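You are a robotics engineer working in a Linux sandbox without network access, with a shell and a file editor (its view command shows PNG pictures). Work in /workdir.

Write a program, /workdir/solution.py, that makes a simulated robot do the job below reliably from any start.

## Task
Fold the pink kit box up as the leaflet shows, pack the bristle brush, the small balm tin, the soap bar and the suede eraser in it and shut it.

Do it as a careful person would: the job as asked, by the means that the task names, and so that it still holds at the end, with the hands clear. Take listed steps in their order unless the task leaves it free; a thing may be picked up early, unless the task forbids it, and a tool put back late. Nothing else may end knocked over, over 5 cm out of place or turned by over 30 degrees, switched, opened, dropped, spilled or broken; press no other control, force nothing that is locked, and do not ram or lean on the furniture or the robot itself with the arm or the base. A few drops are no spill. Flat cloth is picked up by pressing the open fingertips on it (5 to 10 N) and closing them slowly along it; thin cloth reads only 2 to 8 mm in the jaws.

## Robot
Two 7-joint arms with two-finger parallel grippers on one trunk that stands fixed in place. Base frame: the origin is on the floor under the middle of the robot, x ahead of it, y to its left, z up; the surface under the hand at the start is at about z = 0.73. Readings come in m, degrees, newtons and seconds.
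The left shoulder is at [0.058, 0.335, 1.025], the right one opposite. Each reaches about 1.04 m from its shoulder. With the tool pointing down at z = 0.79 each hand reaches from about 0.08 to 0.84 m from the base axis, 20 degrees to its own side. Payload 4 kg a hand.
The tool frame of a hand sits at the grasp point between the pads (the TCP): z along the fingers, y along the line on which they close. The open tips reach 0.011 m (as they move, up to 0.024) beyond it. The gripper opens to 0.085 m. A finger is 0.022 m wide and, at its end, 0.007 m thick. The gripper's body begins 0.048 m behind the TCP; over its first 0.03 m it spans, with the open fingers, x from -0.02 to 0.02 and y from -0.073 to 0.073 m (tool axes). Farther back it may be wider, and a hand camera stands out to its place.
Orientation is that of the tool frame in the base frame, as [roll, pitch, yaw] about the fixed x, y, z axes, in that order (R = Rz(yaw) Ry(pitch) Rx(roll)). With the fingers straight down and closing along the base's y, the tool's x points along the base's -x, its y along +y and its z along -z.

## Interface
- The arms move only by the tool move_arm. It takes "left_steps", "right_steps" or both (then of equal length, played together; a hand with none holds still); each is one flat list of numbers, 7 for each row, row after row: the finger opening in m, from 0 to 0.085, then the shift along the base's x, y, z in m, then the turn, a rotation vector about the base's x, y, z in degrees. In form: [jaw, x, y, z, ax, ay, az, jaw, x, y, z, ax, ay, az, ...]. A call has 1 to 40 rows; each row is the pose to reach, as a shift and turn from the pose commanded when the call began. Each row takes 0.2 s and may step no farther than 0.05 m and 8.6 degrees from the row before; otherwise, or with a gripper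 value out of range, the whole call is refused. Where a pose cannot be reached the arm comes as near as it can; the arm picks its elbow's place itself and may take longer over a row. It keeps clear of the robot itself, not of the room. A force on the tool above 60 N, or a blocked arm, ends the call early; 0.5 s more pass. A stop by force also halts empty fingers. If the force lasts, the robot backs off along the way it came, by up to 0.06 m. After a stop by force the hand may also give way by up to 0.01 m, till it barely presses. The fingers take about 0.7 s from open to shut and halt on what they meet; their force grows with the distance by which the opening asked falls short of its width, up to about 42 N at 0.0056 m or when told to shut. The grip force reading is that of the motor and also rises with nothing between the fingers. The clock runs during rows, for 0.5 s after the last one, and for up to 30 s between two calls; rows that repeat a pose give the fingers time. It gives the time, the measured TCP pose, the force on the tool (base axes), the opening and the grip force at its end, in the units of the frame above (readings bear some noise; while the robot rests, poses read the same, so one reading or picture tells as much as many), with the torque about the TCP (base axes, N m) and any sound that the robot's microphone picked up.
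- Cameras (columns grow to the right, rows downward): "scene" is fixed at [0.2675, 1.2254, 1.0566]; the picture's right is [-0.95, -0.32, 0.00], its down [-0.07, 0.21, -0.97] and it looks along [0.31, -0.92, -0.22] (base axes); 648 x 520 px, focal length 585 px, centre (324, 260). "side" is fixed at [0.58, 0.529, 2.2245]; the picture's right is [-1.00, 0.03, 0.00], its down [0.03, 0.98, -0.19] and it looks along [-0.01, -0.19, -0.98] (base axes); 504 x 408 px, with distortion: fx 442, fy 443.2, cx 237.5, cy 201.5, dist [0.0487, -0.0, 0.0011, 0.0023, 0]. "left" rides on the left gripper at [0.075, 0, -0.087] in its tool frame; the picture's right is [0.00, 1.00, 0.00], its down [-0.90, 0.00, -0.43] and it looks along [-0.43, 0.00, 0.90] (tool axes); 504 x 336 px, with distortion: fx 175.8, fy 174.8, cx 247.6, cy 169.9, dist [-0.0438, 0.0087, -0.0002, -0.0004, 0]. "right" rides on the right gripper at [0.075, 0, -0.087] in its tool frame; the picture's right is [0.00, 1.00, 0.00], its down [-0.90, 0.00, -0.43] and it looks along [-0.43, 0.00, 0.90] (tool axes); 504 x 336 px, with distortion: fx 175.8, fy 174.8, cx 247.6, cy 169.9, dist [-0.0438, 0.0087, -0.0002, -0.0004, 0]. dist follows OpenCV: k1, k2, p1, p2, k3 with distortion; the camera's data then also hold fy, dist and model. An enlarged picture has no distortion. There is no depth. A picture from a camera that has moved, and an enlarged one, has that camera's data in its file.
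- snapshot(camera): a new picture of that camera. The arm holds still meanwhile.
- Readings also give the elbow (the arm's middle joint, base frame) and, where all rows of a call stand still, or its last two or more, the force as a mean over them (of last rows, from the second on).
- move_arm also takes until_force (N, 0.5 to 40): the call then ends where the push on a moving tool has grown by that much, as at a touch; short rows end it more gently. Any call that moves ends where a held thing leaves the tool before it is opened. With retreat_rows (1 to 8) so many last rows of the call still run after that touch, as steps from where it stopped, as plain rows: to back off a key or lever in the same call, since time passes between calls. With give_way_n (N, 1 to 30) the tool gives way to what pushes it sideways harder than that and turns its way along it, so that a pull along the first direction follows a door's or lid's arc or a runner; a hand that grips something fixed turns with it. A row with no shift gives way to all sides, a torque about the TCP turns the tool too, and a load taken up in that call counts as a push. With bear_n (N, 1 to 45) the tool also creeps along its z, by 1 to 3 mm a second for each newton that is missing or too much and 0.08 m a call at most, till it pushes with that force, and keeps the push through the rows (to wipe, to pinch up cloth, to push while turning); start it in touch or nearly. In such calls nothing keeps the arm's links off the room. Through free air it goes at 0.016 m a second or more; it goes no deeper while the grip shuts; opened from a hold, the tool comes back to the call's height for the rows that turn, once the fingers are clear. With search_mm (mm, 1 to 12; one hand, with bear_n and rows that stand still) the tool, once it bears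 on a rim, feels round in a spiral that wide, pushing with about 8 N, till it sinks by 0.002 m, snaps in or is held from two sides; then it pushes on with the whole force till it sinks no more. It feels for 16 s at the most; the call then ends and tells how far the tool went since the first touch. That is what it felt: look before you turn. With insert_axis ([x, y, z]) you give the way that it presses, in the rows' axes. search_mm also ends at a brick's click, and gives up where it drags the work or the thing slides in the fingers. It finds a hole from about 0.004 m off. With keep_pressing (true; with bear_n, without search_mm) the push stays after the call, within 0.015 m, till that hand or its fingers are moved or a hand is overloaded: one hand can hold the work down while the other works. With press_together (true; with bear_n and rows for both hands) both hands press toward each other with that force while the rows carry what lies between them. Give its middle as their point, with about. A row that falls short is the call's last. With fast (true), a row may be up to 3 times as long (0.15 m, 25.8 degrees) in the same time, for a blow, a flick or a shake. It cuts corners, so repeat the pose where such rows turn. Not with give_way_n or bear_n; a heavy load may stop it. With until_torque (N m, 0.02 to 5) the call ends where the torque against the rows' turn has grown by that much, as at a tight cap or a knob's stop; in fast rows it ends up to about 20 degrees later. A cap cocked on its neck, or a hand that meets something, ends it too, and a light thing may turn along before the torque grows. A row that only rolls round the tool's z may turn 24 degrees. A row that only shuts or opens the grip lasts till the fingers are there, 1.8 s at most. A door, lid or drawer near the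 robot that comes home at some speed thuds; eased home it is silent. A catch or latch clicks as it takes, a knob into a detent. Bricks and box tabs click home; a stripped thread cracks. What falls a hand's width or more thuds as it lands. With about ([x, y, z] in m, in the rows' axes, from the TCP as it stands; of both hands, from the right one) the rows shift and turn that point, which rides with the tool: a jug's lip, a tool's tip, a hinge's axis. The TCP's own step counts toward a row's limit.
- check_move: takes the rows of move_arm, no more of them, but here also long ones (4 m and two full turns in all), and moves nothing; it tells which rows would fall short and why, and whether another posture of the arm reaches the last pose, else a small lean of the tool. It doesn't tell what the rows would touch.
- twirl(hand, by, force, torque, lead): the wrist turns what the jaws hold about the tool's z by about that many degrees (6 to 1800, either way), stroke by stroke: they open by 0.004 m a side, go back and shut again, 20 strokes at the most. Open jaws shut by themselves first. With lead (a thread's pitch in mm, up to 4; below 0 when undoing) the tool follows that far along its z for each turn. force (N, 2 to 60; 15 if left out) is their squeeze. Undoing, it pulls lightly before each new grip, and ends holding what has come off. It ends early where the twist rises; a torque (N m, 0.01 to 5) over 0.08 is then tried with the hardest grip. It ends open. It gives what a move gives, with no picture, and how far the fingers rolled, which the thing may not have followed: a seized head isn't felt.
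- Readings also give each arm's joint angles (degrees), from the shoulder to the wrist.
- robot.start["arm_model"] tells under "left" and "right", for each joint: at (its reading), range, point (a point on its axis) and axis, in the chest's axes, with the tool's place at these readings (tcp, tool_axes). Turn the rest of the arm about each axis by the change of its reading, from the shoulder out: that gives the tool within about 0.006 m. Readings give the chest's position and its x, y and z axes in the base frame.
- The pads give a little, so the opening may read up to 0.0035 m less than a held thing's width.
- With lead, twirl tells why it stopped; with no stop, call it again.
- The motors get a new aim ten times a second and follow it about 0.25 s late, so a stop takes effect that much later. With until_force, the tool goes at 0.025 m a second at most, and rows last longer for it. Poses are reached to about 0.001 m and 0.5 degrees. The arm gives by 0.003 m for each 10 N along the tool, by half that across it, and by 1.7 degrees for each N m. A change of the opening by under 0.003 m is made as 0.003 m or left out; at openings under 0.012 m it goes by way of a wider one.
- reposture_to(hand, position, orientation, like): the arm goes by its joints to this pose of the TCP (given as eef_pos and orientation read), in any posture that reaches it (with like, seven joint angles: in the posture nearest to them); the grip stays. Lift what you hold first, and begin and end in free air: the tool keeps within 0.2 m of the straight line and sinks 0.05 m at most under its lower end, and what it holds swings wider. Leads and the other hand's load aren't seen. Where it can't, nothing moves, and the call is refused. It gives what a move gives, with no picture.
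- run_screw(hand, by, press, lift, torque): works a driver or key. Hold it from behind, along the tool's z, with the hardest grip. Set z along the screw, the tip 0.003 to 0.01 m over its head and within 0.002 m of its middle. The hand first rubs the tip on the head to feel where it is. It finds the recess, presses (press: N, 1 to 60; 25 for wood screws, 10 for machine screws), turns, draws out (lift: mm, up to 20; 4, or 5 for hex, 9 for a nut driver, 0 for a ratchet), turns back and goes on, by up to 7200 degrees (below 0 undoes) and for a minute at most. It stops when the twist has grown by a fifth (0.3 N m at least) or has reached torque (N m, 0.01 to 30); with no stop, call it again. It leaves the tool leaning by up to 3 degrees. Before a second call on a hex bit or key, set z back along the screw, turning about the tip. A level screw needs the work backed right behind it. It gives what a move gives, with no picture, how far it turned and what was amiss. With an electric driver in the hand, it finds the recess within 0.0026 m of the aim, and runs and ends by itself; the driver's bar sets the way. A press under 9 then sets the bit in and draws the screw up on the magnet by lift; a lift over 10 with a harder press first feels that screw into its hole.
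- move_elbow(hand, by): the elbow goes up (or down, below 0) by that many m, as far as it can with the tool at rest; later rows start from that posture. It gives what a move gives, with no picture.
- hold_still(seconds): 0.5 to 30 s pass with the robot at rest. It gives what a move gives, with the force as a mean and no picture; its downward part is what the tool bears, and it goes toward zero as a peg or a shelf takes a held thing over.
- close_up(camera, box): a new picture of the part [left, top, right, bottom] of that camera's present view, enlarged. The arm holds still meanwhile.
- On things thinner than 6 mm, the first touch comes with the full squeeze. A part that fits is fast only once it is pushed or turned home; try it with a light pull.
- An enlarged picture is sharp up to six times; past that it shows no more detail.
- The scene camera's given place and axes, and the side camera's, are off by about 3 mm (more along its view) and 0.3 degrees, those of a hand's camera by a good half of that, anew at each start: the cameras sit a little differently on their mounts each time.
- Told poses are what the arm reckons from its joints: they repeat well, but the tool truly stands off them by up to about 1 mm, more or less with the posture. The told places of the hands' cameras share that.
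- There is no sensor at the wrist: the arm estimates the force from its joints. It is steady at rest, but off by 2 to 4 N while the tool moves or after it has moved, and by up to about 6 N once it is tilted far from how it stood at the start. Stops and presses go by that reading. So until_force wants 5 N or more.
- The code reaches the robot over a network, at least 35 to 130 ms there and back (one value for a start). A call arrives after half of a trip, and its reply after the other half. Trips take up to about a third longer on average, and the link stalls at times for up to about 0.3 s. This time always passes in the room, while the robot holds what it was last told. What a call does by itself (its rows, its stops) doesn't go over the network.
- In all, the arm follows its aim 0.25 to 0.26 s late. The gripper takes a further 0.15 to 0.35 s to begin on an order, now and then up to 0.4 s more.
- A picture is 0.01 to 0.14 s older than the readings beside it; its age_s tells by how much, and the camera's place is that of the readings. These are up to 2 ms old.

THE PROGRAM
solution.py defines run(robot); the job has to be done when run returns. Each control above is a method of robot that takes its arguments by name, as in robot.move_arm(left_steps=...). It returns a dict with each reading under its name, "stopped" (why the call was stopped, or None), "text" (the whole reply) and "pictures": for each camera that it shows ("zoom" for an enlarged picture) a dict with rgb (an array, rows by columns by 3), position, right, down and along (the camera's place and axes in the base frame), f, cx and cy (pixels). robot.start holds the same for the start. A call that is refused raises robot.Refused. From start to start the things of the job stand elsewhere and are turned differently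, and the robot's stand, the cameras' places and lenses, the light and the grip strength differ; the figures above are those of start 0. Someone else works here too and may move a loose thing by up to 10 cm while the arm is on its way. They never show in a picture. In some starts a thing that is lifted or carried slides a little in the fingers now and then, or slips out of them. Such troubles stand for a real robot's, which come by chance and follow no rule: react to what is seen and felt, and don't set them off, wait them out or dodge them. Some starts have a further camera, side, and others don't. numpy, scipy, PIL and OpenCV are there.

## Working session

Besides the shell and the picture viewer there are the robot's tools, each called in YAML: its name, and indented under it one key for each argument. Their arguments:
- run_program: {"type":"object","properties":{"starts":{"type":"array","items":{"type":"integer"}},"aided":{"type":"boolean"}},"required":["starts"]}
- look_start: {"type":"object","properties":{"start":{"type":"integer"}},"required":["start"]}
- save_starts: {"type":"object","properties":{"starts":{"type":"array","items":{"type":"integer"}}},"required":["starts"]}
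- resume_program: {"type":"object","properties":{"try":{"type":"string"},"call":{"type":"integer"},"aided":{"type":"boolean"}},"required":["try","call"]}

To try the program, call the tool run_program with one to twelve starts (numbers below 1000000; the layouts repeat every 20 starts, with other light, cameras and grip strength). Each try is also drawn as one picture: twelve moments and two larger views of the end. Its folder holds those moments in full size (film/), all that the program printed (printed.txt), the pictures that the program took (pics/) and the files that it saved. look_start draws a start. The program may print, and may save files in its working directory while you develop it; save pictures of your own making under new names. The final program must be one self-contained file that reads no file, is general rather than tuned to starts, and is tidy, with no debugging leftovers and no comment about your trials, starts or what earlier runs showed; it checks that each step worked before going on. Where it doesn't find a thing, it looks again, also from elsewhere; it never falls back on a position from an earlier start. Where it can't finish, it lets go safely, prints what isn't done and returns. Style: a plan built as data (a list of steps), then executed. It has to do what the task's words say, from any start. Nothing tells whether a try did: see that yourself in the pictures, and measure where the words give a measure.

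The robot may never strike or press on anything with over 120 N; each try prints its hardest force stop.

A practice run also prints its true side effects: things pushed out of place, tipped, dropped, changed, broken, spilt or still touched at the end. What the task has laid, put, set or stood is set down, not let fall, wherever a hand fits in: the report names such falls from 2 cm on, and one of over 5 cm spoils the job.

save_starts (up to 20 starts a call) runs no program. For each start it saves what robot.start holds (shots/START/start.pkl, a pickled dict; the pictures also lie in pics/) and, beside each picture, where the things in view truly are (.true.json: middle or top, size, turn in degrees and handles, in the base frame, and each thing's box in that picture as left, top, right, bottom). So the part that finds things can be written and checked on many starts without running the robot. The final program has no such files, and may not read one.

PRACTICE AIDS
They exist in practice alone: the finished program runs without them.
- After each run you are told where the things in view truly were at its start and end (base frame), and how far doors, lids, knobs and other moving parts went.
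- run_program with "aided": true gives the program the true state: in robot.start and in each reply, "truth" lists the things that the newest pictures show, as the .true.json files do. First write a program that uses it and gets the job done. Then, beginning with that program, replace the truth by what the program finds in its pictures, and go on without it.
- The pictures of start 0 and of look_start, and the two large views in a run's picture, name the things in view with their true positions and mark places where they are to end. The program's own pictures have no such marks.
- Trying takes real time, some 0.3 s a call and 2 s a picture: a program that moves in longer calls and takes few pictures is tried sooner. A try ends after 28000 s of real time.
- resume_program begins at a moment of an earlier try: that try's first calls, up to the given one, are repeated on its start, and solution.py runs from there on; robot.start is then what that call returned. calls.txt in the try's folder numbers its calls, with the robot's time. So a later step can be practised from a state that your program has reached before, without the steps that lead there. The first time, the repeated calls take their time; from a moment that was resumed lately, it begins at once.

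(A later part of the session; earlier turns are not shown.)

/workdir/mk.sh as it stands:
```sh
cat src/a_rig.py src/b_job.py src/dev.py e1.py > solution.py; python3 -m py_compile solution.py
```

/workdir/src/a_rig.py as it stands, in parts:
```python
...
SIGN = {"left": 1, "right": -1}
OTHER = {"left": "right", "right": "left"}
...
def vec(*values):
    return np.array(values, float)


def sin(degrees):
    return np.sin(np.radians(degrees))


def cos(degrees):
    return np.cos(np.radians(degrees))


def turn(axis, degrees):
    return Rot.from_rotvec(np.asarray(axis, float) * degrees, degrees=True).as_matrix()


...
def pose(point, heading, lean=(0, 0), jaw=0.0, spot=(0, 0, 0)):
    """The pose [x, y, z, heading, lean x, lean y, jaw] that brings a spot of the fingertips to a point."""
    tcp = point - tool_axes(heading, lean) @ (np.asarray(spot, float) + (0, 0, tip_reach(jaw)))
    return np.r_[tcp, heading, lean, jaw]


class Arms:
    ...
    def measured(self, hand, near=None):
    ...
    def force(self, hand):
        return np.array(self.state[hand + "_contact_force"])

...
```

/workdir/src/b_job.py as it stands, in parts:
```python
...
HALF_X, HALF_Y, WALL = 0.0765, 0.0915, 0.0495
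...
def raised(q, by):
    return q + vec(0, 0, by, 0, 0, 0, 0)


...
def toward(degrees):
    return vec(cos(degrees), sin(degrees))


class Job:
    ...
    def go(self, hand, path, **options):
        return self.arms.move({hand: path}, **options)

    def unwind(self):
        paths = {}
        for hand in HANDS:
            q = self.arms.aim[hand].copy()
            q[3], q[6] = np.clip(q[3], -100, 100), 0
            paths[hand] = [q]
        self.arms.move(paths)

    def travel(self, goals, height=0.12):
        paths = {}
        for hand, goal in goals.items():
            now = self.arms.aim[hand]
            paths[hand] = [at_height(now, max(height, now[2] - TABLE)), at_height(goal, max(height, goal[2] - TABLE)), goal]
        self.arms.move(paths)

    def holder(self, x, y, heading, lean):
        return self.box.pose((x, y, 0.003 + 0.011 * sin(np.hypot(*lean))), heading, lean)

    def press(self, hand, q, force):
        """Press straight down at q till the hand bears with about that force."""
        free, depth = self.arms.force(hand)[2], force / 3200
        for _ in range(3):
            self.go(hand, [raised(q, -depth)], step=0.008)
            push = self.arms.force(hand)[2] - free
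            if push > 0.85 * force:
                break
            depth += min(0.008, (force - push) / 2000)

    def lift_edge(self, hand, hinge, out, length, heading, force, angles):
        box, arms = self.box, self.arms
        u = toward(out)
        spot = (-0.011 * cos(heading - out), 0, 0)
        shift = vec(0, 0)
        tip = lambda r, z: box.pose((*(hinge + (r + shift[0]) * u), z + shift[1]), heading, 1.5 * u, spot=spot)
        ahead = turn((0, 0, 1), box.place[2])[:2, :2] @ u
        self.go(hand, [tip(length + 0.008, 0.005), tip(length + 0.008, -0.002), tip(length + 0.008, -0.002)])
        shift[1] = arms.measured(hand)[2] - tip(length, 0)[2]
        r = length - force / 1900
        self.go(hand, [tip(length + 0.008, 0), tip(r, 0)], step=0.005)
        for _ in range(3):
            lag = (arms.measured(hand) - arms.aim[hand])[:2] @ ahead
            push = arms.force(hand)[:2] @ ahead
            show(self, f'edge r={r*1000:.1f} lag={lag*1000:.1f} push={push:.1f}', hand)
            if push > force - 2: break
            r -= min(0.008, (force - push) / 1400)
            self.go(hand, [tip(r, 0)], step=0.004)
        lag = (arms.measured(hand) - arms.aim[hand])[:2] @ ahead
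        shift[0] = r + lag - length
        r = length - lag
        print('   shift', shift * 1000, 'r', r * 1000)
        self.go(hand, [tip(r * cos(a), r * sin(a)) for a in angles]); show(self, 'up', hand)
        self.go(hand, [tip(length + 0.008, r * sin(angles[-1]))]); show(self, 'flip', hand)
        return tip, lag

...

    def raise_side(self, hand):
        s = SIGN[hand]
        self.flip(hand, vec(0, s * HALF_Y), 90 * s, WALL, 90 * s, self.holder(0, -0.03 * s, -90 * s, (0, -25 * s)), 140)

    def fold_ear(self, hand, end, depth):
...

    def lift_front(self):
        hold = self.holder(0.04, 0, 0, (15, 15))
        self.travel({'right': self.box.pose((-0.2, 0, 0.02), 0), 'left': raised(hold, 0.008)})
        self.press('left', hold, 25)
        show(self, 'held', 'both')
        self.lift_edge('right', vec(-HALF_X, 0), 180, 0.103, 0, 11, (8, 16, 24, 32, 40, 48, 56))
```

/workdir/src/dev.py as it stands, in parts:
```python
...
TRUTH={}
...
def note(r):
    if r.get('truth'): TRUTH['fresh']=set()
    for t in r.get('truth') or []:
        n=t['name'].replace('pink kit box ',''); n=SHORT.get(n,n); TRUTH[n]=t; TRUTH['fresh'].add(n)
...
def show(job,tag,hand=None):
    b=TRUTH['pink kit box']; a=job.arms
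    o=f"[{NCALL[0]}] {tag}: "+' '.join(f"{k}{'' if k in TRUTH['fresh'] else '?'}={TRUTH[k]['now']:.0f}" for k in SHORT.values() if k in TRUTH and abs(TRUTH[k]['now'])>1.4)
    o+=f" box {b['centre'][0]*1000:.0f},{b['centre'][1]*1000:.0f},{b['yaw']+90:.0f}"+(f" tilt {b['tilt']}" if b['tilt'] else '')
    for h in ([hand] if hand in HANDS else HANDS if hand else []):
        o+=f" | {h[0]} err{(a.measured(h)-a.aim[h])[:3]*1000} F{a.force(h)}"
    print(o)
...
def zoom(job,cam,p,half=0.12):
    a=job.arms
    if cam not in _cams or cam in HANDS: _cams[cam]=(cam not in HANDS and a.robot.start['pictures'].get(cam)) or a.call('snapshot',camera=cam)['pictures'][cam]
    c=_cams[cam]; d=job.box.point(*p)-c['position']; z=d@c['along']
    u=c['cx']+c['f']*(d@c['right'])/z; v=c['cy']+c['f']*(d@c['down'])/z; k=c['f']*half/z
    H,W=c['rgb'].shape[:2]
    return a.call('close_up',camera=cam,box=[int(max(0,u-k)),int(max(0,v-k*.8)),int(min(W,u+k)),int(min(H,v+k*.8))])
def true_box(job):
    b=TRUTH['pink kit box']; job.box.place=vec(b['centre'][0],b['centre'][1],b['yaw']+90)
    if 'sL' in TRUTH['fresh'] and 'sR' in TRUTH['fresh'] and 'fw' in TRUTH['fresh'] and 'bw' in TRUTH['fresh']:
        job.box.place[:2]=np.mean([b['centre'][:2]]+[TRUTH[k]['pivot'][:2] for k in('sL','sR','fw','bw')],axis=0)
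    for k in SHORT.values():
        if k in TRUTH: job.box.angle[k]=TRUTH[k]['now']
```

run_program:
  starts: [19]
  aided: true

```text
start 19: the program ran to its end; ended at 84 s after 44 calls; force stops 0; side effects: ck box is still touched; picture: runs/018_start19/film.png
truly, at the start (base frame, m): pink kit box middle [0.435, 0.155, 0.731], turned -90.0 degrees; bristle brush middle [0.505, -0.16, 0.749], turned -90.0 degrees; pink kit box inside top [0.437, 0.155, 0.733], turned -90.0 degrees; small balm tin middle [0.43, -0.095, 0.748], turned -90.0 degrees; soap bar middle [0.425, -0.188, 0.748], turned -86.0 degrees; suede eraser middle [0.352, -0.13, 0.747], turned -95.0 degrees; goods board middle [0.43, -0.14, 0.734], turned -90.0 degrees; pink kit box front wall middle [0.334, 0.155, 0.731], turned to -0.0 degrees (shut 90.0, open 0.0); pink kit box back wall middle [0.537, 0.155, 0.731], turned to -0.0 degrees (shut 90.0, open 0.0); pink kit box right side middle [0.435, 0.039, 0.731], turned to 0.0 degrees (shut 90.0, open 0.0); pink kit box left side middle [0.435, 0.271, 0.731], turned to 0.0 degrees (shut 90.0, open 0.0); pink kit box wall top middle [0.306, 0.155, 0.731], turned to -0.0 degrees (shut 90.0, open 0.0); pink kit box right back ear middle [0.536, 0.039, 0.731], turned to 0.0 degrees (shut 90.0, open 0.0); pink kit box right front ear middle [0.333, 0.039, 0.731], turned to -0.0 degrees (shut 90.0, open 0.0); pink kit box inner wall middle [0.279, 0.155, 0.731], turned to 0.0 degrees (shut 90.0, open 0.0); pink kit box left front ear middle [0.333, 0.271, 0.731], turned to -0.0 degrees (shut 90.0, open 0.0)
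truly, at the end (base frame, m): pink kit box middle [0.442, 0.156, 0.731], turned -90.0 degrees; bristle brush middle [0.505, -0.16, 0.749], turned -90.0 degrees; pink kit box inside top [0.443, 0.156, 0.733], turned -90.0 degrees; small balm tin middle [0.43, -0.095, 0.748], turned -90.0 degrees; soap bar middle [0.425, -0.188, 0.748], turned -86.0 degrees; suede eraser middle [0.352, -0.13, 0.747], turned -95.0 degrees; pink kit box back wall middle [0.543, 0.157, 0.731], turned to 0.0 degrees (shut 90.0, open 0.0); pink kit box inner wall middle [0.285, 0.156, 0.732], turned to 0.3 degrees (shut 90.0, open 0.0); pink kit box left side middle [0.441, 0.273, 0.732], turned to 0.8 degrees (shut 90.0, open 0.0); pink kit box left back ear middle [0.542, 0.272, 0.732], turned to 0.0 degrees (shut 90.0, open 0.0); pink kit box wall top middle [0.312, 0.156, 0.732], turned to 0.1 degrees (shut 90.0, open 0.0); pink kit box right side middle [0.442, 0.04, 0.732], turned to 0.0 degrees (shut 90.0, open 0.0); pink kit box right back ear middle [0.542, 0.041, 0.732], turned to 0.0 degrees (shut 90.0, open 0.0); pink kit box front wall middle [0.34, 0.156, 0.732], turned to 0.1 degrees (shut 90.0, open 0.0); pink kit box lid middle [0.639, 0.157, 0.731], turned to -0.0 degrees (shut 90.0, open 0.0); pink kit box left front ear middle [0.339, 0.272, 0.732], turned to 0.0 degrees (shut 90.0, open 0.0)
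truly, parts that move: pink kit box front wall turns from 90 (shut) to 0 (open) degrees: -0 at the start, -0 to 0.1 on the way, 0.1 at the end; pink kit box back wall turns from 90 (shut) to 0 (open) degrees: -0 at the start, -0 to -0 on the way, 0 at the end; pink kit box right side turns from 90 (shut) to 0 (open) degrees: 0 at the start, 0 to 0 on the way, 0 at the end; pink kit box left side turns from 90 (shut) to 0 (open) degrees: 0 at the start, 0 to 0.8 on the way, 0.8 at the end; pink kit box wall top turns from 90 (shut) to 0 (open) degrees: -0 at the start, -0 to 0.1 on the way, 0.1 at the end; pink kit box right back ear turns from 90 (shut) to 0 (open) degrees: 0 at the start, 0 to 0 on the way, 0 at the end; pink kit box right front ear turns from 90 (shut) to 0 (open) degrees: -0 at the start, -0 to -0 on the way, 0 at the end; pink kit box inner wall turns from 90 (shut) to 0 (open) degrees: 0 at the start, 0 to 0.3 on the way, 0.3 at the end
[4] held:  box 435,155,0 | l err[-0.4 -0.3 12. ] F[-5.8  5.1 32.8] | r err[-0.4 -0.4 -0.1] F[ 0.5 -0.5 -0.7]
[6] edge r=40.6 lag=8.0 push=11.6:  box 435,155,0 | r err[-1. -8.  0.] F[ -3.9 -11.6   4.2]
[7] edge r=36.7 lag=11.5 push=15.8:  box 436,156,0 | r err[ -0.3 -11.5  -0.1] F[ -3.6 -15.8   5.5]
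   shift [-1.3  0.3] r 38.02615303223653
[8] up:  box 436,157,0 | r err[-0.7  0.4  0.4] F[-0.8 -0.3  0.2]
[9] flip:  box 436,157,0 | r err[-0.7 -0.1  0.7] F[ 0.7 -0.3 -2. ]
[11] over:  box 436,157,0 | r err[-0.4  0.2 -0.4] F[-1.9  0.1  0.8]
[12] rest:  box 436,157,0 | r err[-0.6  0.3  0.3] F[0.  1.1 1.4]
[14] ear:  box 436,157,0 | r err[-0.7 -0.1 -0.6] F[-2.2  1.1 -0.6]
[15] rest:  box 436,157,0
[17] ear:  box 436,156,0 | r err[0.5 0.1 0.2] F[ 0.8 -1.7 -1.1]
[18] rest:  box 436,156,0
[21] held:  box 437,157,0 | l err[-0.3 -0.5  0.3] F[-1.2  0.6  0.3] | r err[ 0.3  1.  16.3] F[-8.1 -7.6 26.3]
[23] edge r=40.6 lag=8.5 push=15.7:  box 437,157,0 | l err[-0.7  8.5  0.2] F[-1.7 15.7  0.9]
   shift [-0.4  0.5] r 40.98329588937939
[24] up:  box 437,157,0 | l err[-0.7 -0.1  0.1] F[-0.3  1.2 -0.4]
[25] flip:  box 437,157,0 | l err[-0.5 -0.5  0.1] F[-0.1  1.2  0.8]
[27] over:  box 437,157,0 | l err[-0.6  0.  -0.1] F[0.8 1.3 1.4]
[28] rest:  box 437,157,0 | l err[-0.5 -0.4  0.7] F[-0.2  0.   0.7]
[30] ear:  box 437,157,0 | l err[-0.  -1.   0.8] F[ 0.8  0.3 -0.1]
[31] rest:  box 437,157,0
[33] ear:  box 438,158,0 | l err[-0.2 -0.6  0.5] F[ 0.8  1.2 -0.8]
[34] rest:  box 438,158,0
[38] held:  box 438,157,0 | l err[-0.4 -0.6 11.2] F[-6.1  4.8 25.2] | r err[-0.4 -0.5  0.1] F[-0.8  0.7  0. ]
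[40] edge r=97.2 lag=4.5 push=4.7:  box 438,157,0 | r err[-4.5  0.   0.2] F[-4.7 -0.2  1.1]
[41] edge r=92.7 lag=5.9 push=9.2:  box 441,157,0 | r err[-5.9  0.5  0. ] F[-9.2  0.2  0.7]
   shift [-4.4  0.3] r 97.14119062622157
[42] up:  box 442,156,0 | r err[-1.  -0.4  0.1] F[ 0.3  0.6 -2.2]
[43] flip:  box 442,156,0 | r err[0.  0.  0.4] F[-0.4  0.3 -0.3]
```

```bash
cd /workdir; cat > e1.py <<'E'
def probe(job,hand,name,hinge,out,length,heading,hold,force,lean,angles,hf=40):
    u=toward(out); box,arms=job.box,job.arms
    job.travel({hand: box.pose((*(hinge + (length + 0.019) * u), 0.02), heading, lean * u), OTHER[hand]: raised(hold, 0.008)})
    job.press(OTHER[hand], hold, hf); true_box(job)
    spot = (-0.011 * cos(heading - out), 0, 0)
    shift = vec(0, 0)
    tip = lambda r, z: box.pose((*(hinge + (r + shift[0]) * u), z + shift[1]), heading, lean * u, spot=spot)
    ahead = turn((0, 0, 1), box.place[2])[:2, :2] @ u
    job.go(hand, [tip(length + 0.008, 0.005), tip(length + 0.008, -0.002), tip(length + 0.008, -0.002)])
    shift[1] = arms.measured(hand)[2] - tip(length, 0)[2]
    r = length - force / 1900
    job.go(hand, [tip(length + 0.008, 0), tip(r, -0.001)], step=0.005)
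    for _ in range(3):
        push = arms.force(hand)[:2] @ ahead
        if push > force - 2: break
        r -= min(0.008, (force - push) / 1400)
        job.go(hand, [tip(r, -0.001)], step=0.004)
    m0=arms.measured(hand)
    lag = (m0 - arms.aim[hand])[:2] @ ahead
    shift[0] = r + lag - length
    r = length - lag
    show(job,f'{name} N={force} lean={lean} lag={lag*1000:.1f}','both'); print('   lean now',m0[4:6])
    for a in angles:
        job.go(hand,[tip(r*cos(a),r*sin(a))])
        m=arms.measured(hand); t=TRUTH[name]['now']
        print(f"   t={arms.state['time']:.1f} cmd {a} card {t:.1f} edge z {length*sin(t)*1000:.2f} finger z {(m[2]-m0[2])*1000:.2f} dr {((m-m0)[:2]@ahead)*1000:.2f} F {arms.force(hand)[:2]@ahead:.1f} {arms.force(hand)[2]:.1f} lean {m[4:6]}")
    job.go(hand,[tip(length+0.008,r*sin(a))]); show(job,'rest')
def run(robot):
    note(robot.start)
    job=Job(robot); true_box(job); job.unwind()
    A=(0,4,4,4,8,8,8,8,12,12,16,20,24,28)
    for h,n,f in (('right','sR',17),('left','sL',27)):
        s=SIGN[h]
        probe(job,h,n,vec(0, s * HALF_Y), 90 * s, WALL, 90 * s, job.holder(0, -0.03 * s, -90 * s, (0, -25 * s)),f,1.5,A)
E
sh mk.sh
```

```text
(no output)
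```

run_program:
  starts: [19]
  aided: true

```text
start 19: the program ran to its end; ended at 48 s after 44 calls; force stops 0; side effects: ck box is still touched; picture: runs/019_start19/film.png
truly, at the start (base frame, m): pink kit box middle [0.435, 0.155, 0.731], turned -90.0 degrees; bristle brush middle [0.505, -0.16, 0.749], turned -90.0 degrees; pink kit box inside top [0.437, 0.155, 0.733], turned -90.0 degrees; small balm tin middle [0.43, -0.095, 0.748], turned -90.0 degrees; soap bar middle [0.425, -0.188, 0.748], turned -86.0 degrees; suede eraser middle [0.352, -0.13, 0.747], turned -95.0 degrees; goods board middle [0.43, -0.14, 0.734], turned -90.0 degrees; pink kit box front wall middle [0.334, 0.155, 0.731], turned to -0.0 degrees (shut 90.0, open 0.0); pink kit box back wall middle [0.537, 0.155, 0.731], turned to -0.0 degrees (shut 90.0, open 0.0); pink kit box right side middle [0.435, 0.039, 0.731], turned to 0.0 degrees (shut 90.0, open 0.0); pink kit box left side middle [0.435, 0.271, 0.731], turned to 0.0 degrees (shut 90.0, open 0.0); pink kit box wall top middle [0.306, 0.155, 0.731], turned to -0.0 degrees (shut 90.0, open 0.0); pink kit box right back ear middle [0.536, 0.039, 0.731], turned to 0.0 degrees (shut 90.0, open 0.0); pink kit box right front ear middle [0.333, 0.039, 0.731], turned to -0.0 degrees (shut 90.0, open 0.0); pink kit box inner wall middle [0.279, 0.155, 0.731], turned to 0.0 degrees (shut 90.0, open 0.0); pink kit box left front ear middle [0.333, 0.271, 0.731], turned to -0.0 degrees (shut 90.0, open 0.0)
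truly, at the end (base frame, m): pink kit box middle [0.438, 0.153, 0.731], turned -90.0 degrees; bristle brush middle [0.505, -0.16, 0.749], turned -90.0 degrees; pink kit box inside top [0.44, 0.153, 0.733], turned -90.0 degrees; small balm tin middle [0.43, -0.095, 0.748], turned -90.0 degrees; soap bar middle [0.425, -0.188, 0.748], turned -86.0 degrees; suede eraser middle [0.352, -0.13, 0.747], turned -95.0 degrees; pink kit box left side middle [0.437, 0.269, 0.734], turned to 5.1 degrees (shut 90.0, open 0.0); pink kit box right side middle [0.438, 0.037, 0.732], turned to 0.0 degrees (shut 90.0, open 0.0); pink kit box front wall middle [0.337, 0.153, 0.732], turned to 0.1 degrees (shut 90.0, open 0.0); pink kit box back wall middle [0.539, 0.154, 0.731], turned to 0.0 degrees (shut 90.0, open 0.0); pink kit box left front ear middle [0.335, 0.269, 0.734], turned to 0.0 degrees (shut 90.0, open 0.0); pink kit box left back ear middle [0.538, 0.27, 0.734], turned to 0.0 degrees (shut 90.0, open 0.0); pink kit box right back ear middle [0.539, 0.038, 0.732], turned to 0.0 degrees (shut 90.0, open 0.0); pink kit box right front ear middle [0.336, 0.037, 0.732], turned to 0.0 degrees (shut 90.0, open 0.0); pink kit box wall top middle [0.309, 0.153, 0.732], turned to -0.0 degrees (shut 90.0, open 0.0); pink kit box inner wall middle [0.281, 0.153, 0.732], turned to -0.0 degrees (shut 90.0, open 0.0)
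truly, parts that move: pink kit box front wall turns from 90 (shut) to 0 (open) degrees: -0 at the start, -0 to 0.1 on the way, 0.1 at the end; pink kit box back wall turns from 90 (shut) to 0 (open) degrees: -0 at the start, -0 to -0 on the way, 0 at the end; pink kit box right side turns from 90 (shut) to 0 (open) degrees: 0 at the start, 0 to 14.6 on the way, 0 at the end; pink kit box left side turns from 90 (shut) to 0 (open) degrees: 0 at the start, 0 to 22.4 on the way, 5.1 at the end; pink kit box wall top turns from 90 (shut) to 0 (open) degrees: -0 at the start, -0 to -0 on the way, -0 at the end; pink kit box right back ear turns from 90 (shut) to 0 (open) degrees: 0 at the start, 0 to 0 on the way, 0 at the end; pink kit box right front ear turns from 90 (shut) to 0 (open) degrees: -0 at the start, -0 to -0 on the way, 0 at the end; pink kit box inner wall turns from 90 (shut) to 0 (open) degrees: 0 at the start, 0 to 0 on the way, -0 at the end
finger z 0.20 dr -0.10 F 14.7 -0.6 lean [ 0.2 -0.1]
   t=17.8 cmd 4 card 0.3 edge z 0.26 finger z 0.30 dr -0.20 F 14.7 -0.7 lean [ 0.2 -0.1]
   t=18.5 cmd 8 card 2.7 edge z 2.33 finger z 2.40 dr -0.20 F 15.2 0.0 lean [ 0.2 -0.1]
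   t=19.3 cmd 8 card 2.8 edge z 2.42 finger z 2.50 dr -0.20 F 15.3 0.0 lean [ 0.2 -0.1]
   t=20.0 cmd 8 card 2.8 edge z 2.42 finger z 2.50 dr -0.30 F 15.2 0.0 lean [ 0.2 -0.1]
   t=20.8 cmd 8 card 2.8 edge z 2.42 finger z 2.60 dr -0.30 F 15.2 -0.1 lean [ 0.2 -0.1]
   t=21.5 cmd 12 card 5.6 edge z 4.83 finger z 4.80 dr -0.50 F 15.3 0.1 lean [ 0.1 -0. ]
   t=22.3 cmd 12 card 5.7 edge z 4.92 finger z 4.90 dr -0.60 F 15.3 0.1 lean [ 0.1 -0. ]
   t=23.0 cmd 16 card 8.5 edge z 7.32 finger z 7.20 dr -1.00 F 14.9 1.0 lean [ 0.1 -0. ]
   t=23.8 cmd 20 card 10.7 edge z 9.19 finger z 9.10 dr -1.50 F 16.1 0.4 lean [0.1 0.1]
   t=24.5 cmd 24 card 14.6 edge z 12.48 finger z 12.20 dr -2.30 F 15.1 0.1 lean [0.1 0.1]
   t=25.4 cmd 28 card 0.0 edge z 0.00 finger z 18.00 dr -15.40 F -0.4 0.2 lean [-0.2 -1.3]
[22] rest:  box 436,155,0
[29] sL N=27 lean=1.5 lag=12.9:  box 437,154,0 | l err[ 0.7 12.9  1. ] F[ 0.8 25.1  1.5] | r err[ 2.3 -0.7 23.3] F[ -8.9 -11.6  40.3]
   lean now [-0.2 -0. ]
   t=36.5 cmd 0 card 0.0 edge z 0.00 finger z 0.00 dr -0.10 F 24.2 0.1 lean [-0.2 -0. ]
   t=37.3 cmd 4 card 2.2 edge z 1.90 finger z 2.00 dr -0.20 F 24.2 0.2 lean [-0.2 -0. ]
   t=38.0 cmd 4 card 2.2 edge z 1.90 finger z 2.10 dr -0.20 F 24.0 0.2 lean [-0.2 -0. ]
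   t=38.8 cmd 4 card 2.2 edge z 1.90 finger z 2.10 dr -0.30 F 24.0 0.3 lean [-0.2 -0. ]
   t=39.5 cmd 8 card 5.9 edge z 5.09 finger z 5.30 dr -0.80 F 22.8 -0.5 lean [-0.2 -0. ]
   t=40.3 cmd 8 card 5.9 edge z 5.09 finger z 5.30 dr -0.90 F 22.5 -0.5 lean [-0.2 -0. ]
   t=41.0 cmd 8 card 5.9 edge z 5.09 finger z 5.30 dr -0.90 F 22.4 -0.4 lean [-0.3 -0. ]
   t=41.8 cmd 8 card 5.9 edge z 5.09 finger z 5.30 dr -0.90 F 22.3 -0.6 lean [-0.3 -0. ]
   t=42.6 cmd 12 card 8.8 edge z 7.57 finger z 7.60 dr -1.10 F 21.7 -0.1 lean [-0.3 -0. ]
   t=43.3 cmd 12 card 9.0 edge z 7.74 finger z 7.80 dr -1.20 F 21.8 -0.2 lean [-0.3 -0. ]
   t=44.1 cmd 16 card 12.4 edge z 10.63 finger z 10.40 dr -1.50 F 22.2 0.5 lean [-0.3 -0. ]
   t=44.8 cmd 20 card 15.4 edge z 13.15 finger z 13.20 dr -2.20 F 24.0 2.0 lean [-0.3 -0.1]
   t=45.6 cmd 24 card 19.2 edge z 16.28 finger z 16.20 dr -3.30 F 23.9 3.3 lean [-0.2 -0.1]
   t=46.3 cmd 28 card 22.4 edge z 18.86 finger z 18.90 dr -4.10 F 23.0 5.2 lean [-0.2 -0. ]
[44] rest: sL=5 box 438,153,0
```

```bash
cd /workdir; python3 - <<'E'
s=open('src/b_job.py').read()
a=s.index('    def lift_edge'); b=s.index('    def raise_side')
s=s[:a]+'''    def lift_edge(self, hand, hinge, out, length, heading, hold, angle, force=28):
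        box, arms = self.box, self.arms
        u = toward(out)
        spot = (-0.011 * cos(heading - out), 0, 0)
        shift = vec(0, 0)
        tip = lambda r, z: box.pose((*(hinge + (r + shift[0]) * u), z + shift[1]), heading, 1.5 * u, spot=spot)
        ahead = turn((0, 0, 1), box.place[2])[:2, :2] @ u
        self.travel({hand: tip(length + 0.008, 0.02), OTHER[hand]: raised(hold, 0.008)})
        self.press(OTHER[hand], hold, 42)
        self.go(hand, [tip(length + 0.008, 0.005), tip(length + 0.008, -0.002), tip(length + 0.008, -0.002)])
        shift[1] = arms.measured(hand)[2] - tip(length, 0)[2]
        r = length - force / 2100
        self.go(hand, [tip(length + 0.008, -0.001), tip(r, -0.001)], step=0.005)
        for _ in range(3):
            push = arms.force(hand)[:2] @ ahead
            if push > force - 2: break
            r -= min(0.009, (force - push) / 1400)
            self.go(hand, [tip(r, -0.001)], step=0.005)
        lag = (arms.measured(hand) - arms.aim[hand])[:2] @ ahead
        shift[0] = r + lag - length
        show(self, f'edge lag={lag*1000:.1f} shift={shift*1000}', 'both')
        self.go(hand, [tip((length - lag) * cos(a), (length - 0.008) * sin(a)) for a in np.linspace(0, angle, 7)[1:]]); show(self, 'up', hand)
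        self.go(hand, [tip(length + 0.008, (length - 0.012) * sin(angle))], step=0.012); show(self, 'flip', hand)
        return tip, lag

    def flip(self, hand, hinge, out, length, heading, hold, depth):
        tip, lag = self.lift_edge(hand, hinge, out, length, heading, hold, 38)
        self.go(hand, [tip(length + 0.008, 0.005), tip(length + 0.008, 0), tip(length + 0.008, 0), tip(length, 0), tip(length - 0.5 * lag, 0)])
        h = length - 0.0085
        arc = [tip((length - lag * k) * cos(a), h * sin(a)) for a, k in ((12, .5), (24, .4), (36, .25), (50, .1), (65, 0))]
        over = [tip(h * cos(a) + 0.0015 * sin(a), 0.0015 + h * sin(a) - 0.0015 * cos(a)) for a in [*np.arange(80, depth - 4, 14), depth, depth]]
        self.go(hand, arc + over); show(self, 'over', hand)
        self.go(hand, over[-3::-1] + [tip(0.035, 0.04)]); show(self, 'rest', hand)

'''+s[b:]
a=s.index('    def lift_front')
s=s[:a]+'''    def lift_front(self):
        hold = self.holder(0.0, 0, 0, (20, 10))
        self.lift_edge('right', vec(-0.1285, 0), 180, 0.051, 0, hold, 55)
'''
open('src/b_job.py','w').write(s)
E
cat > e1.py <<'E'
def run(robot):
    note(robot.start)
    job=Job(robot); true_box(job); job.unwind()
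    for h in ('right','left'):
        job.raise_side(h); true_box(job)
        job.fold_ear(h,-1,135)
        job.fold_ear(h,1,165); true_box(job)
    zoom(job,'scene',(0,0,0.03),0.2)
    job.lift_front()
    zoom(job,'scene',(0,0,0.03),0.2)
E
sh mk.sh
```

```text
(no output)
```

run_program:
  starts: [19]
  aided: true

```text
start 19: the program ran to its end; ended at 88 s after 48 calls; force stops 0; side effects: ck box is still touched; picture: runs/020_start19/film.png
truly, at the start (base frame, m): pink kit box middle [0.435, 0.155, 0.731], turned -90.0 degrees; bristle brush middle [0.505, -0.16, 0.749], turned -90.0 degrees; pink kit box inside top [0.437, 0.155, 0.733], turned -90.0 degrees; small balm tin middle [0.43, -0.095, 0.748], turned -90.0 degrees; soap bar middle [0.425, -0.188, 0.748], turned -86.0 degrees; suede eraser middle [0.352, -0.13, 0.747], turned -95.0 degrees; goods board middle [0.43, -0.14, 0.734], turned -90.0 degrees; pink kit box front wall middle [0.334, 0.155, 0.731], turned to -0.0 degrees (shut 90.0, open 0.0); pink kit box back wall middle [0.537, 0.155, 0.731], turned to -0.0 degrees (shut 90.0, open 0.0); pink kit box right side middle [0.435, 0.039, 0.731], turned to 0.0 degrees (shut 90.0, open 0.0); pink kit box left side middle [0.435, 0.271, 0.731], turned to 0.0 degrees (shut 90.0, open 0.0); pink kit box wall top middle [0.306, 0.155, 0.731], turned to -0.0 degrees (shut 90.0, open 0.0); pink kit box right back ear middle [0.536, 0.039, 0.731], turned to 0.0 degrees (shut 90.0, open 0.0); pink kit box right front ear middle [0.333, 0.039, 0.731], turned to -0.0 degrees (shut 90.0, open 0.0); pink kit box inner wall middle [0.279, 0.155, 0.731], turned to 0.0 degrees (shut 90.0, open 0.0); pink kit box left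 front ear middle [0.333, 0.271, 0.731], turned to -0.0 degrees (shut 90.0, open 0.0)
truly, at the end (base frame, m): pink kit box middle [0.455, 0.157, 0.731], turned -91.0 degrees; bristle brush middle [0.505, -0.16, 0.749], turned -90.0 degrees; pink kit box inside top [0.456, 0.157, 0.733], turned -91.0 degrees; small balm tin middle [0.43, -0.095, 0.748], turned -90.0 degrees; soap bar middle [0.425, -0.188, 0.748], turned -86.0 degrees; suede eraser middle [0.352, -0.13, 0.747], turned -95.0 degrees; pink kit box inner wall middle [0.301, 0.159, 0.742], turned to 25.3 degrees (shut 90.0, open 0.0); pink kit box wall top middle [0.326, 0.159, 0.732], turned to 0.7 degrees (shut 90.0, open 0.0); pink kit box left side middle [0.456, 0.26, 0.753], turned to 62.5 degrees (shut 90.0, open 0.0); pink kit box back wall middle [0.556, 0.156, 0.731], turned to 0.0 degrees (shut 90.0, open 0.0); pink kit box left back ear middle [0.533, 0.235, 0.766], turned to 81.4 degrees (shut 90.0, open 0.0); pink kit box front wall middle [0.354, 0.158, 0.731], turned to -0.0 degrees (shut 90.0, open 0.0); pink kit box right side middle [0.454, 0.051, 0.751], turned to 53.6 degrees (shut 90.0, open 0.0); pink kit box left front ear middle [0.372, 0.237, 0.766], turned to 68.1 degrees (shut 90.0, open 0.0); pink kit box right back ear middle [0.535, 0.072, 0.767], turned to 73.2 degrees (shut 90.0, open 0.0); pink kit box right front ear middle [0.37, 0.074, 0.767], turned to 68.3 degrees (shut 90.0, open 0.0)
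truly, parts that move: pink kit box front wall turns from 90 (shut) to 0 (open) degrees: -0 at the start, -0.1 to 0.1 on the way, -0 at the end; pink kit box back wall turns from 90 (shut) to 0 (open) degrees: -0 at the start, -0 to -0 on the way, 0 at the end; pink kit box right side turns from 90 (shut) to 0 (open) degrees: 0 at the start, 0 to 135.1 on the way, 53.6 at the end; pink kit box left side turns from 90 (shut) to 0 (open) degrees: 0 at the start, 0 to 136.6 on the way, 62.5 at the end; pink kit box wall top turns from 90 (shut) to 0 (open) degrees: -0 at the start, -0.1 to 6.6 on the way, 0.7 at the end; pink kit box right back ear turns from 90 (shut) to 0 (open) degrees: 0 at the start, -1.4 to 161.5 on the way, 73.2 at the end; pink kit box right front ear turns from 90 (shut) to 0 (open) degrees: -0 at the start, -1.4 to 136.3 on the way, 68.3 at the end; pink kit box inner wall turns from 90 (shut) to 0 (open) degrees: 0 at the start, 0 to 56.9 on the way, 25.3 at the end
[7] edge lag=19.1 shift=[-1.6  0.3]:  box 436,155,0 | l err[-0.   0.8 18.2] F[-7.   8.  46.1] | r err[ -0.4 -19.1   0.7] F[ -4.7 -27.3  10.7]
[8] up: sR=31 box 437,159,0 | r err[  0.4 -15.7  -0.4] F[ -1.4 -22.3   7.2]
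[9] flip: sR=10 box 437,158,0 | r err[ 0.3 -0.  -0.9] F[-2.4 -0.8  0.2]
[11] over: sR=135 box 437,158,0 | r err[ 0.4 -1.2  1.3] F[-0.2 -2.4  5.1]
[12] rest: sR=68 box 437,158,0 | r err[-0.1  0.   0.2] F[ 1.7  0.5 -0.7]
[14] ear: sR=70 feR=136 box 437,158,0 | r err[-0.1  0.4 -0.9] F[-0.2  2.4  0.1]
[15] rest: sR=66 feR=69 box 437,158,0
[17] ear: sR=63 feR=69 beR=162 box 437,158,0 | r err[-0.3  0.8 -0.2] F[0.5 2.1 0.7]
[18] rest: sR=54 feR?=69 beR=73 box 437,158,0
[25] edge lag=15.7 shift=[-0.6  0.2]: sR=54 feR=68 beR=73 box 437,159,0 | l err[-0.2 15.7  1.6] F[-2.3 29.   3.9] | r err[ 1.1  0.7 24.1] F[-10.4 -13.   41.7]
[26] up: sL=37 sR=54 feR=68 beR=73 box 438,158,0 | l err[-0.2 12.9  4.3] F[-1.9 25.2 12.7]
[27] flip: sL=14 sR=54 feR=68 beR=73 box 438,158,0 | l err[ 0.2 -0.6  0. ] F[-0.5  2.5  0.9]
[29] over: sL=137 sR=54 feL=-4 feR=68 beL=-4 beR=73 box 438,158,0 | l err[-0.2  2.7  1.1] F[-0.7  7.8  4.2]
[30] rest: sL=69 sR=54 feR=68 beR=73 box 438,159,0 | l err[ 0.1 -0.6  0.2] F[-0.1  0.4  1.2]
[32] ear: sL=70 sR=54 feL=137 feR=68 beR=73 box 438,159,0 | l err[ 0.7 -0.3  0.4] F[-1.1  0.8  1.9]
[33] rest: sL=67 sR=54 feL=68 feR=68 beR=73 box 438,159,0
[35] ear: sL=63 sR=54 feL=68 feR=68 beL=161 beR=73 box 439,159,0 | l err[-0.1 -0.7 -0.2] F[ 0.9  1.1 -0.1]
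[36] rest: sL=62 sR=54 feL=68 feR=68 beL=82 beR=73 box 439,160,0
[45] edge lag=18.4 shift=[-17.4   0.2]: sL=62 sR=54 feL=68 feR=68 beL=81 beR=73 box 455,157,-1 | l err[13.1 -1.2 19.2] F[11.2  1.8 33.3] | r err[-18.4   1.7   0.9] F[-23.4   0.1   4.8]
[46] up: sL=62 sR=54 feL=68 feR=68 beL=81 beR=73 top=7 in=57 box 455,157,-1 | r err[-7.8  1.6  7.7] F[-11.   -5.6  15.8]
[47] flip: sL=62 sR=54 feL=68 feR=68 beL=81 beR=73 in=25 box 455,157,-1 | r err[ 0.4 -0.3  0.1] F[-0.5  0.5 -0.2]
```

```bash
cd /workdir; python3 - <<'E'
s=open('src/b_job.py').read()
a=s.index('    def press'); b=s.index('    def lift_edge')
s=s[:a]+'''    def press(self, hand, q, force, sideways=(0, 0)):
        """Press down at q till the hand bears with about that force and pushes sideways as asked."""
        arms = self.arms
        free, want = arms.force(hand), -vec(*sideways, -force)
        goal = raised(q, -force / 3000)
        for _ in range(4):
            self.go(hand, [goal], step=0.008)
            miss = want - (arms.force(hand) - free)
            if abs(miss[2]) < 0.12 * force and np.linalg.norm(miss[:2]) < 4:
                break
            goal = goal - np.r_[np.clip(miss / (1600, 1600, 2300), -0.009, 0.009), 0, 0, 0, 0]

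    def let_go(self, hand, by=0.01):
        q = np.r_[self.arms.measured(hand)[:3], self.arms.aim[hand][3:]]
        self.go(hand, [q, raised(q, by)], step=0.015)

'''+s[b:]
s=s.replace("self.press(OTHER[hand], hold, 42)","self.press(OTHER[hand], hold, 42, 9 * ahead)")
a=s.index('    def lift_front')
s=s[:a]+'''    def nudge_side(self, hand):
        s = SIGN[hand]
        tip = lambda y: self.box.pose((0, s * y, 0.028), 90 * s, spot=(-0.011, 0, 0))
        self.travel({hand: tip(0.14)}, 0.09)
        self.go(hand, [tip(0.0935), tip(0.0935), tip(0.125)], step=0.015); show(self, 'nudge')

    def lift_front(self):
        hold = self.holder(0.03, 0, 0, (20, 10))
        self.lift_edge('right', vec(-0.132, 0), 180, 0.0475, 0, hold, 40)

    def roll_front(self):
        box, hand = self.box, 'right'
        tip = lambda x, z, jaw=0.0: box.pose((x, 0, z), 0, jaw=jaw, spot=(0.011, 0, 0))
        def end(wall, inner, below):
            p = vec(-HALF_X, 0.0015) + 0.0555 * vec(-cos(wall), sin(wall))
            a = wall + inner
            if a < 90:
                return p + 0.0475 * vec(-cos(a), sin(a)) - (0.0015 * sin(a), below)
            return p + (0.0475 - below) * vec(-cos(a), sin(a)) + 0.0015 * vec(-sin(a), -cos(a))
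        self.go(hand, [tip(-0.188, 0.001), tip(-0.188, 0.001), tip(-0.175, 0.001)])
        for w, i, b in ((3, 25, .016), (12, 32, .015), (25, 35, .014), (40, 35, .013), (55, 35, .012), (70, 35, .012), (85, 35, .012), (90, 50, .012), (90, 70, .012), (90, 90, .012), (90, 110, .012), (90, 130, .012)):
            self.go(hand, [tip(*end(w, i, b))], step=0.01); show(self, f'roll {w} {i}', hand)
            if i in (70, 110, 130): zoom(self, 'scene', (-0.05, 0, 0.03), 0.13)
'''
open('src/b_job.py','w').write(s)
E
cat > e1.py <<'E'
def run(robot):
    note(robot.start)
    job=Job(robot); true_box(job); job.unwind()
    for h in ('right','left'):
        job.raise_side(h); true_box(job)
        job.fold_ear(h,-1,135)
        job.fold_ear(h,1,135); job.nudge_side(h); job.let_go(OTHER[h]); true_box(job)
    job.lift_front(); true_box(job)
    job.roll_front()
E
sh mk.sh
```

```text
(no output)
```

run_program:
  starts: [19]
  aided: true

```text
start 19: the program ran to its end; ended at 110 s after 67 calls; force stops 0; side effects: ck box is still touched; ck box inner is still touched; picture: runs/021_start19/film.png
truly, at the start (base frame, m): pink kit box middle [0.435, 0.155, 0.731], turned -90.0 degrees; bristle brush middle [0.505, -0.16, 0.749], turned -90.0 degrees; pink kit box inside top [0.437, 0.155, 0.733], turned -90.0 degrees; small balm tin middle [0.43, -0.095, 0.748], turned -90.0 degrees; soap bar middle [0.425, -0.188, 0.748], turned -86.0 degrees; suede eraser middle [0.352, -0.13, 0.747], turned -95.0 degrees; goods board middle [0.43, -0.14, 0.734], turned -90.0 degrees; pink kit box front wall middle [0.334, 0.155, 0.731], turned to -0.0 degrees (shut 90.0, open 0.0); pink kit box back wall middle [0.537, 0.155, 0.731], turned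 to -0.0 degrees (shut 90.0, open 0.0); pink kit box right side middle [0.435, 0.039, 0.731], turned to 0.0 degrees (shut 90.0, open 0.0); pink kit box left side middle [0.435, 0.271, 0.731], turned to 0.0 degrees (shut 90.0, open 0.0); pink kit box wall top middle [0.306, 0.155, 0.731], turned to -0.0 degrees (shut 90.0, open 0.0); pink kit box right back ear middle [0.536, 0.039, 0.731], turned to 0.0 degrees (shut 90.0, open 0.0); pink kit box right front ear middle [0.333, 0.039, 0.731], turned to -0.0 degrees (shut 90.0, open 0.0); pink kit box inner wall middle [0.279, 0.155, 0.731], turned to 0.0 degrees (shut 90.0, open 0.0); pink kit box left front ear middle [0.333, 0.271, 0.731], turned to -0.0 degrees (shut 90.0, open 0.0)
truly, at the end (base frame, m): pink kit box middle [0.436, 0.159, 0.731], turned -90.0 degrees; bristle brush middle [0.505, -0.16, 0.749], turned -90.0 degrees; pink kit box inside top [0.438, 0.159, 0.733], turned -90.0 degrees; small balm tin middle [0.43, -0.095, 0.748], turned -90.0 degrees; soap bar middle [0.425, -0.188, 0.748], turned -86.0 degrees; suede eraser middle [0.352, -0.13, 0.747], turned -95.0 degrees; pink kit box inner wall middle [0.397, 0.159, 0.789], turned to 28.7 degrees (shut 90.0, open 0.0); pink kit box wall top middle [0.37, 0.159, 0.782], turned to 41.5 degrees (shut 90.0, open 0.0); pink kit box front wall middle [0.364, 0.159, 0.756], turned to 99.3 degrees (shut 90.0, open 0.0); pink kit box back wall middle [0.537, 0.159, 0.731], turned to 0.0 degrees (shut 90.0, open 0.0); pink kit box left back ear middle [0.52, 0.233, 0.762], turned to 68.1 degrees (shut 90.0, open 0.0); pink kit box right back ear middle [0.52, 0.085, 0.762], turned to 68.2 degrees (shut 90.0, open 0.0); pink kit box left front ear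 middle [0.382, 0.237, 0.761], turned to 130.2 degrees (shut 90.0, open 0.0); pink kit box right front ear middle [0.382, 0.082, 0.761], turned to 130.7 degrees (shut 90.0, open 0.0); pink kit box left side middle [0.436, 0.258, 0.755], turned to 73.2 degrees (shut 90.0, open 0.0); pink kit box right side middle [0.436, 0.061, 0.755], turned to 73.1 degrees (shut 90.0, open 0.0)
truly, parts that move: pink kit box front wall turns from 90 (shut) to 0 (open) degrees: -0 at the start, -0 to 99.4 on the way, 99.3 at the end; pink kit box back wall turns from 90 (shut) to 0 (open) degrees: -0 at the start, -0 to -0 on the way, 0 at the end; pink kit box right side turns from 90 (shut) to 0 (open) degrees: 0 at the start, 0 to 134.7 on the way, 73.1 at the end; pink kit box left side turns from 90 (shut) to 0 (open) degrees: 0 at the start, 0 to 136.5 on the way, 73.2 at the end; pink kit box wall top turns from 90 (shut) to 0 (open) degrees: -0 at the start, -0.6 to 41.5 on the way, 41.5 at the end; pink kit box right back ear turns from 90 (shut) to 0 (open) degrees: 0 at the start, -1.1 to 136.2 on the way, 68.2 at the end; pink kit box right front ear turns from 90 (shut) to 0 (open) degrees: -0 at the start, -1.1 to 136.8 on the way, 130.7 at the end; pink kit box inner wall turns from 90 (shut) to 0 (open) degrees: 0 at the start, 0 to 28.7 on the way, 28.7 at the end
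.   7.1  5.4]
[32] rest: sL=69 sR=68 feR=68 beR=68 box 436,159,0 | l err[ 0.6 -0.8  0. ] F[-0.8  1.4  1. ]
[34] ear: sL=72 sR=68 feL=137 feR=68 beR=68 box 436,159,0 | l err[ 0.2 -0.  -0.5] F[-0.1 -0.4  3.2]
[35] rest: sL=67 sR=68 feL=68 feR=68 beR=68 box 436,159,0
[37] ear: sL=70 sR=68 feL=68 feR=68 beL=136 beR=68 box 436,159,0 | l err[ 0.3 -0.5 -0.1] F[ 0.2 -0.7 -1. ]
[38] rest: sL=67 sR=68 feL=68 feR=68 beL=68 beR=68 box 436,160,0
[40] nudge: sL=69 sR=68 feL=68 feR=68 beL=68 beR=68 box 436,160,0
[49] edge lag=19.5 shift=[-1.6  0.4]: sL=69 sR=68 feL=68 feR=68 beL=68 beR=68 box 436,159,0 | l err[12.8 -1.4 22.1] F[ 6.8 -0.1 41. ] | r err[-19.5   0.4   1. ] F[-26.8  -0.3   8. ]
[50] up: sL=69 sR=68 feL=68 feR=68 beL=68 beR=68 top=14 in=21 box 436,159,0 | r err[-17.2   0.6   2.9] F[-24.1  -3.6   9.4]
[51] flip: sL=69 sR=68 feL=68 feR=68 beL=68 beR=68 in=5 box 436,159,0 | r err[-0.7 -0.5 -0.1] F[0.4 0.7 0.9]
[53] roll 3 25: sL=69 sR=68 feL=68 feR=68 beL=68 beR=68 fw=3 top=2 in=7 box 436,159,0 | r err[-3.6 -0.4 -0.6] F[-3.2  1.1 -1. ]
[54] roll 12 32: sL=69 sR=68 feL=68 feR=68 beL=68 beR=68 fw=7 top=9 in=15 box 436,159,0 | r err[-5.9 -0.6 -0.8] F[-7.8 -2.   2.2]
[55] roll 25 35: sL=69 sR=68 feL=68 feR=68 beL=68 beR=68 fw=13 top=22 in=21 box 436,159,0 | r err[-5.1 -0.5  0.4] F[-7.1 -1.4  0.4]
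[56] roll 40 35: sL=69 sR=68 feL=68 feR=68 beL=68 beR=68 fw=23 top=33 in=22 box 436,159,0 | r err[-2.9 -0.5 -0.2] F[-4.3  0.6  0.6]
[57] roll 55 35: sL=69 sR=68 feL=68 feR=68 beL=68 beR=68 fw=40 top=36 in=21 box 436,159,0 | r err[-1.9  0.1  0.7] F[-4.8 -1.   1.7]
[58] roll 70 35: sL=66 sR=65 feL=73 feR=72 beL=68 beR=68 fw=56 top=35 in=20 box 436,159,0 | r err[-1.   0.2  1.4] F[-4.  -0.5  1.8]
[59] roll 85 35: sL=64 sR=63 feL=81 feR=82 beL=68 beR=68 fw=72 top=35 in=20 box 436,159,0 | r err[-0.5  0.   1.1] F[-2.9 -0.3  2.5]
[60] roll 90 50: sL=64 sR=63 feL=95 feR=95 beL=68 beR=68 fw=84 top=35 in=19 box 436,159,0 | r err[-0.   0.2  2.7] F[-1.5  0.9  2.6]
[61] roll 90 70: sL=66 sR=66 feL=111 feR=112 beL=68 beR=68 fw=94 top=34 in=19 box 436,159,0 | r err[0.4 0.1 3.7] F[-0.1  0.7  5.1]
[63] roll 90 90: sL=70 sR=70 feL=123 feR=123 beL=68 beR=68 fw=99 top=38 in=21 box 436,159,0 | r err[2.6 0.5 7.2] F[ 0.5 -1.4 11.2]
[64] roll 90 110: sL=72 sR=72 feL=128 feR=128 beL=68 beR=68 fw=99 top=40 in=26 box 436,159,0 | r err[ 5.8  0.5 15.2] F[ 1.5 -5.8 23.5]
[66] roll 90 130: sL=73 sR=73 feL=130 feR=131 beL=68 beR=68 fw=99 top=42 in=28 box 436,159,0 | r err[11.5  0.1 23.9] F[ 4.5 -8.8 34.3]
```

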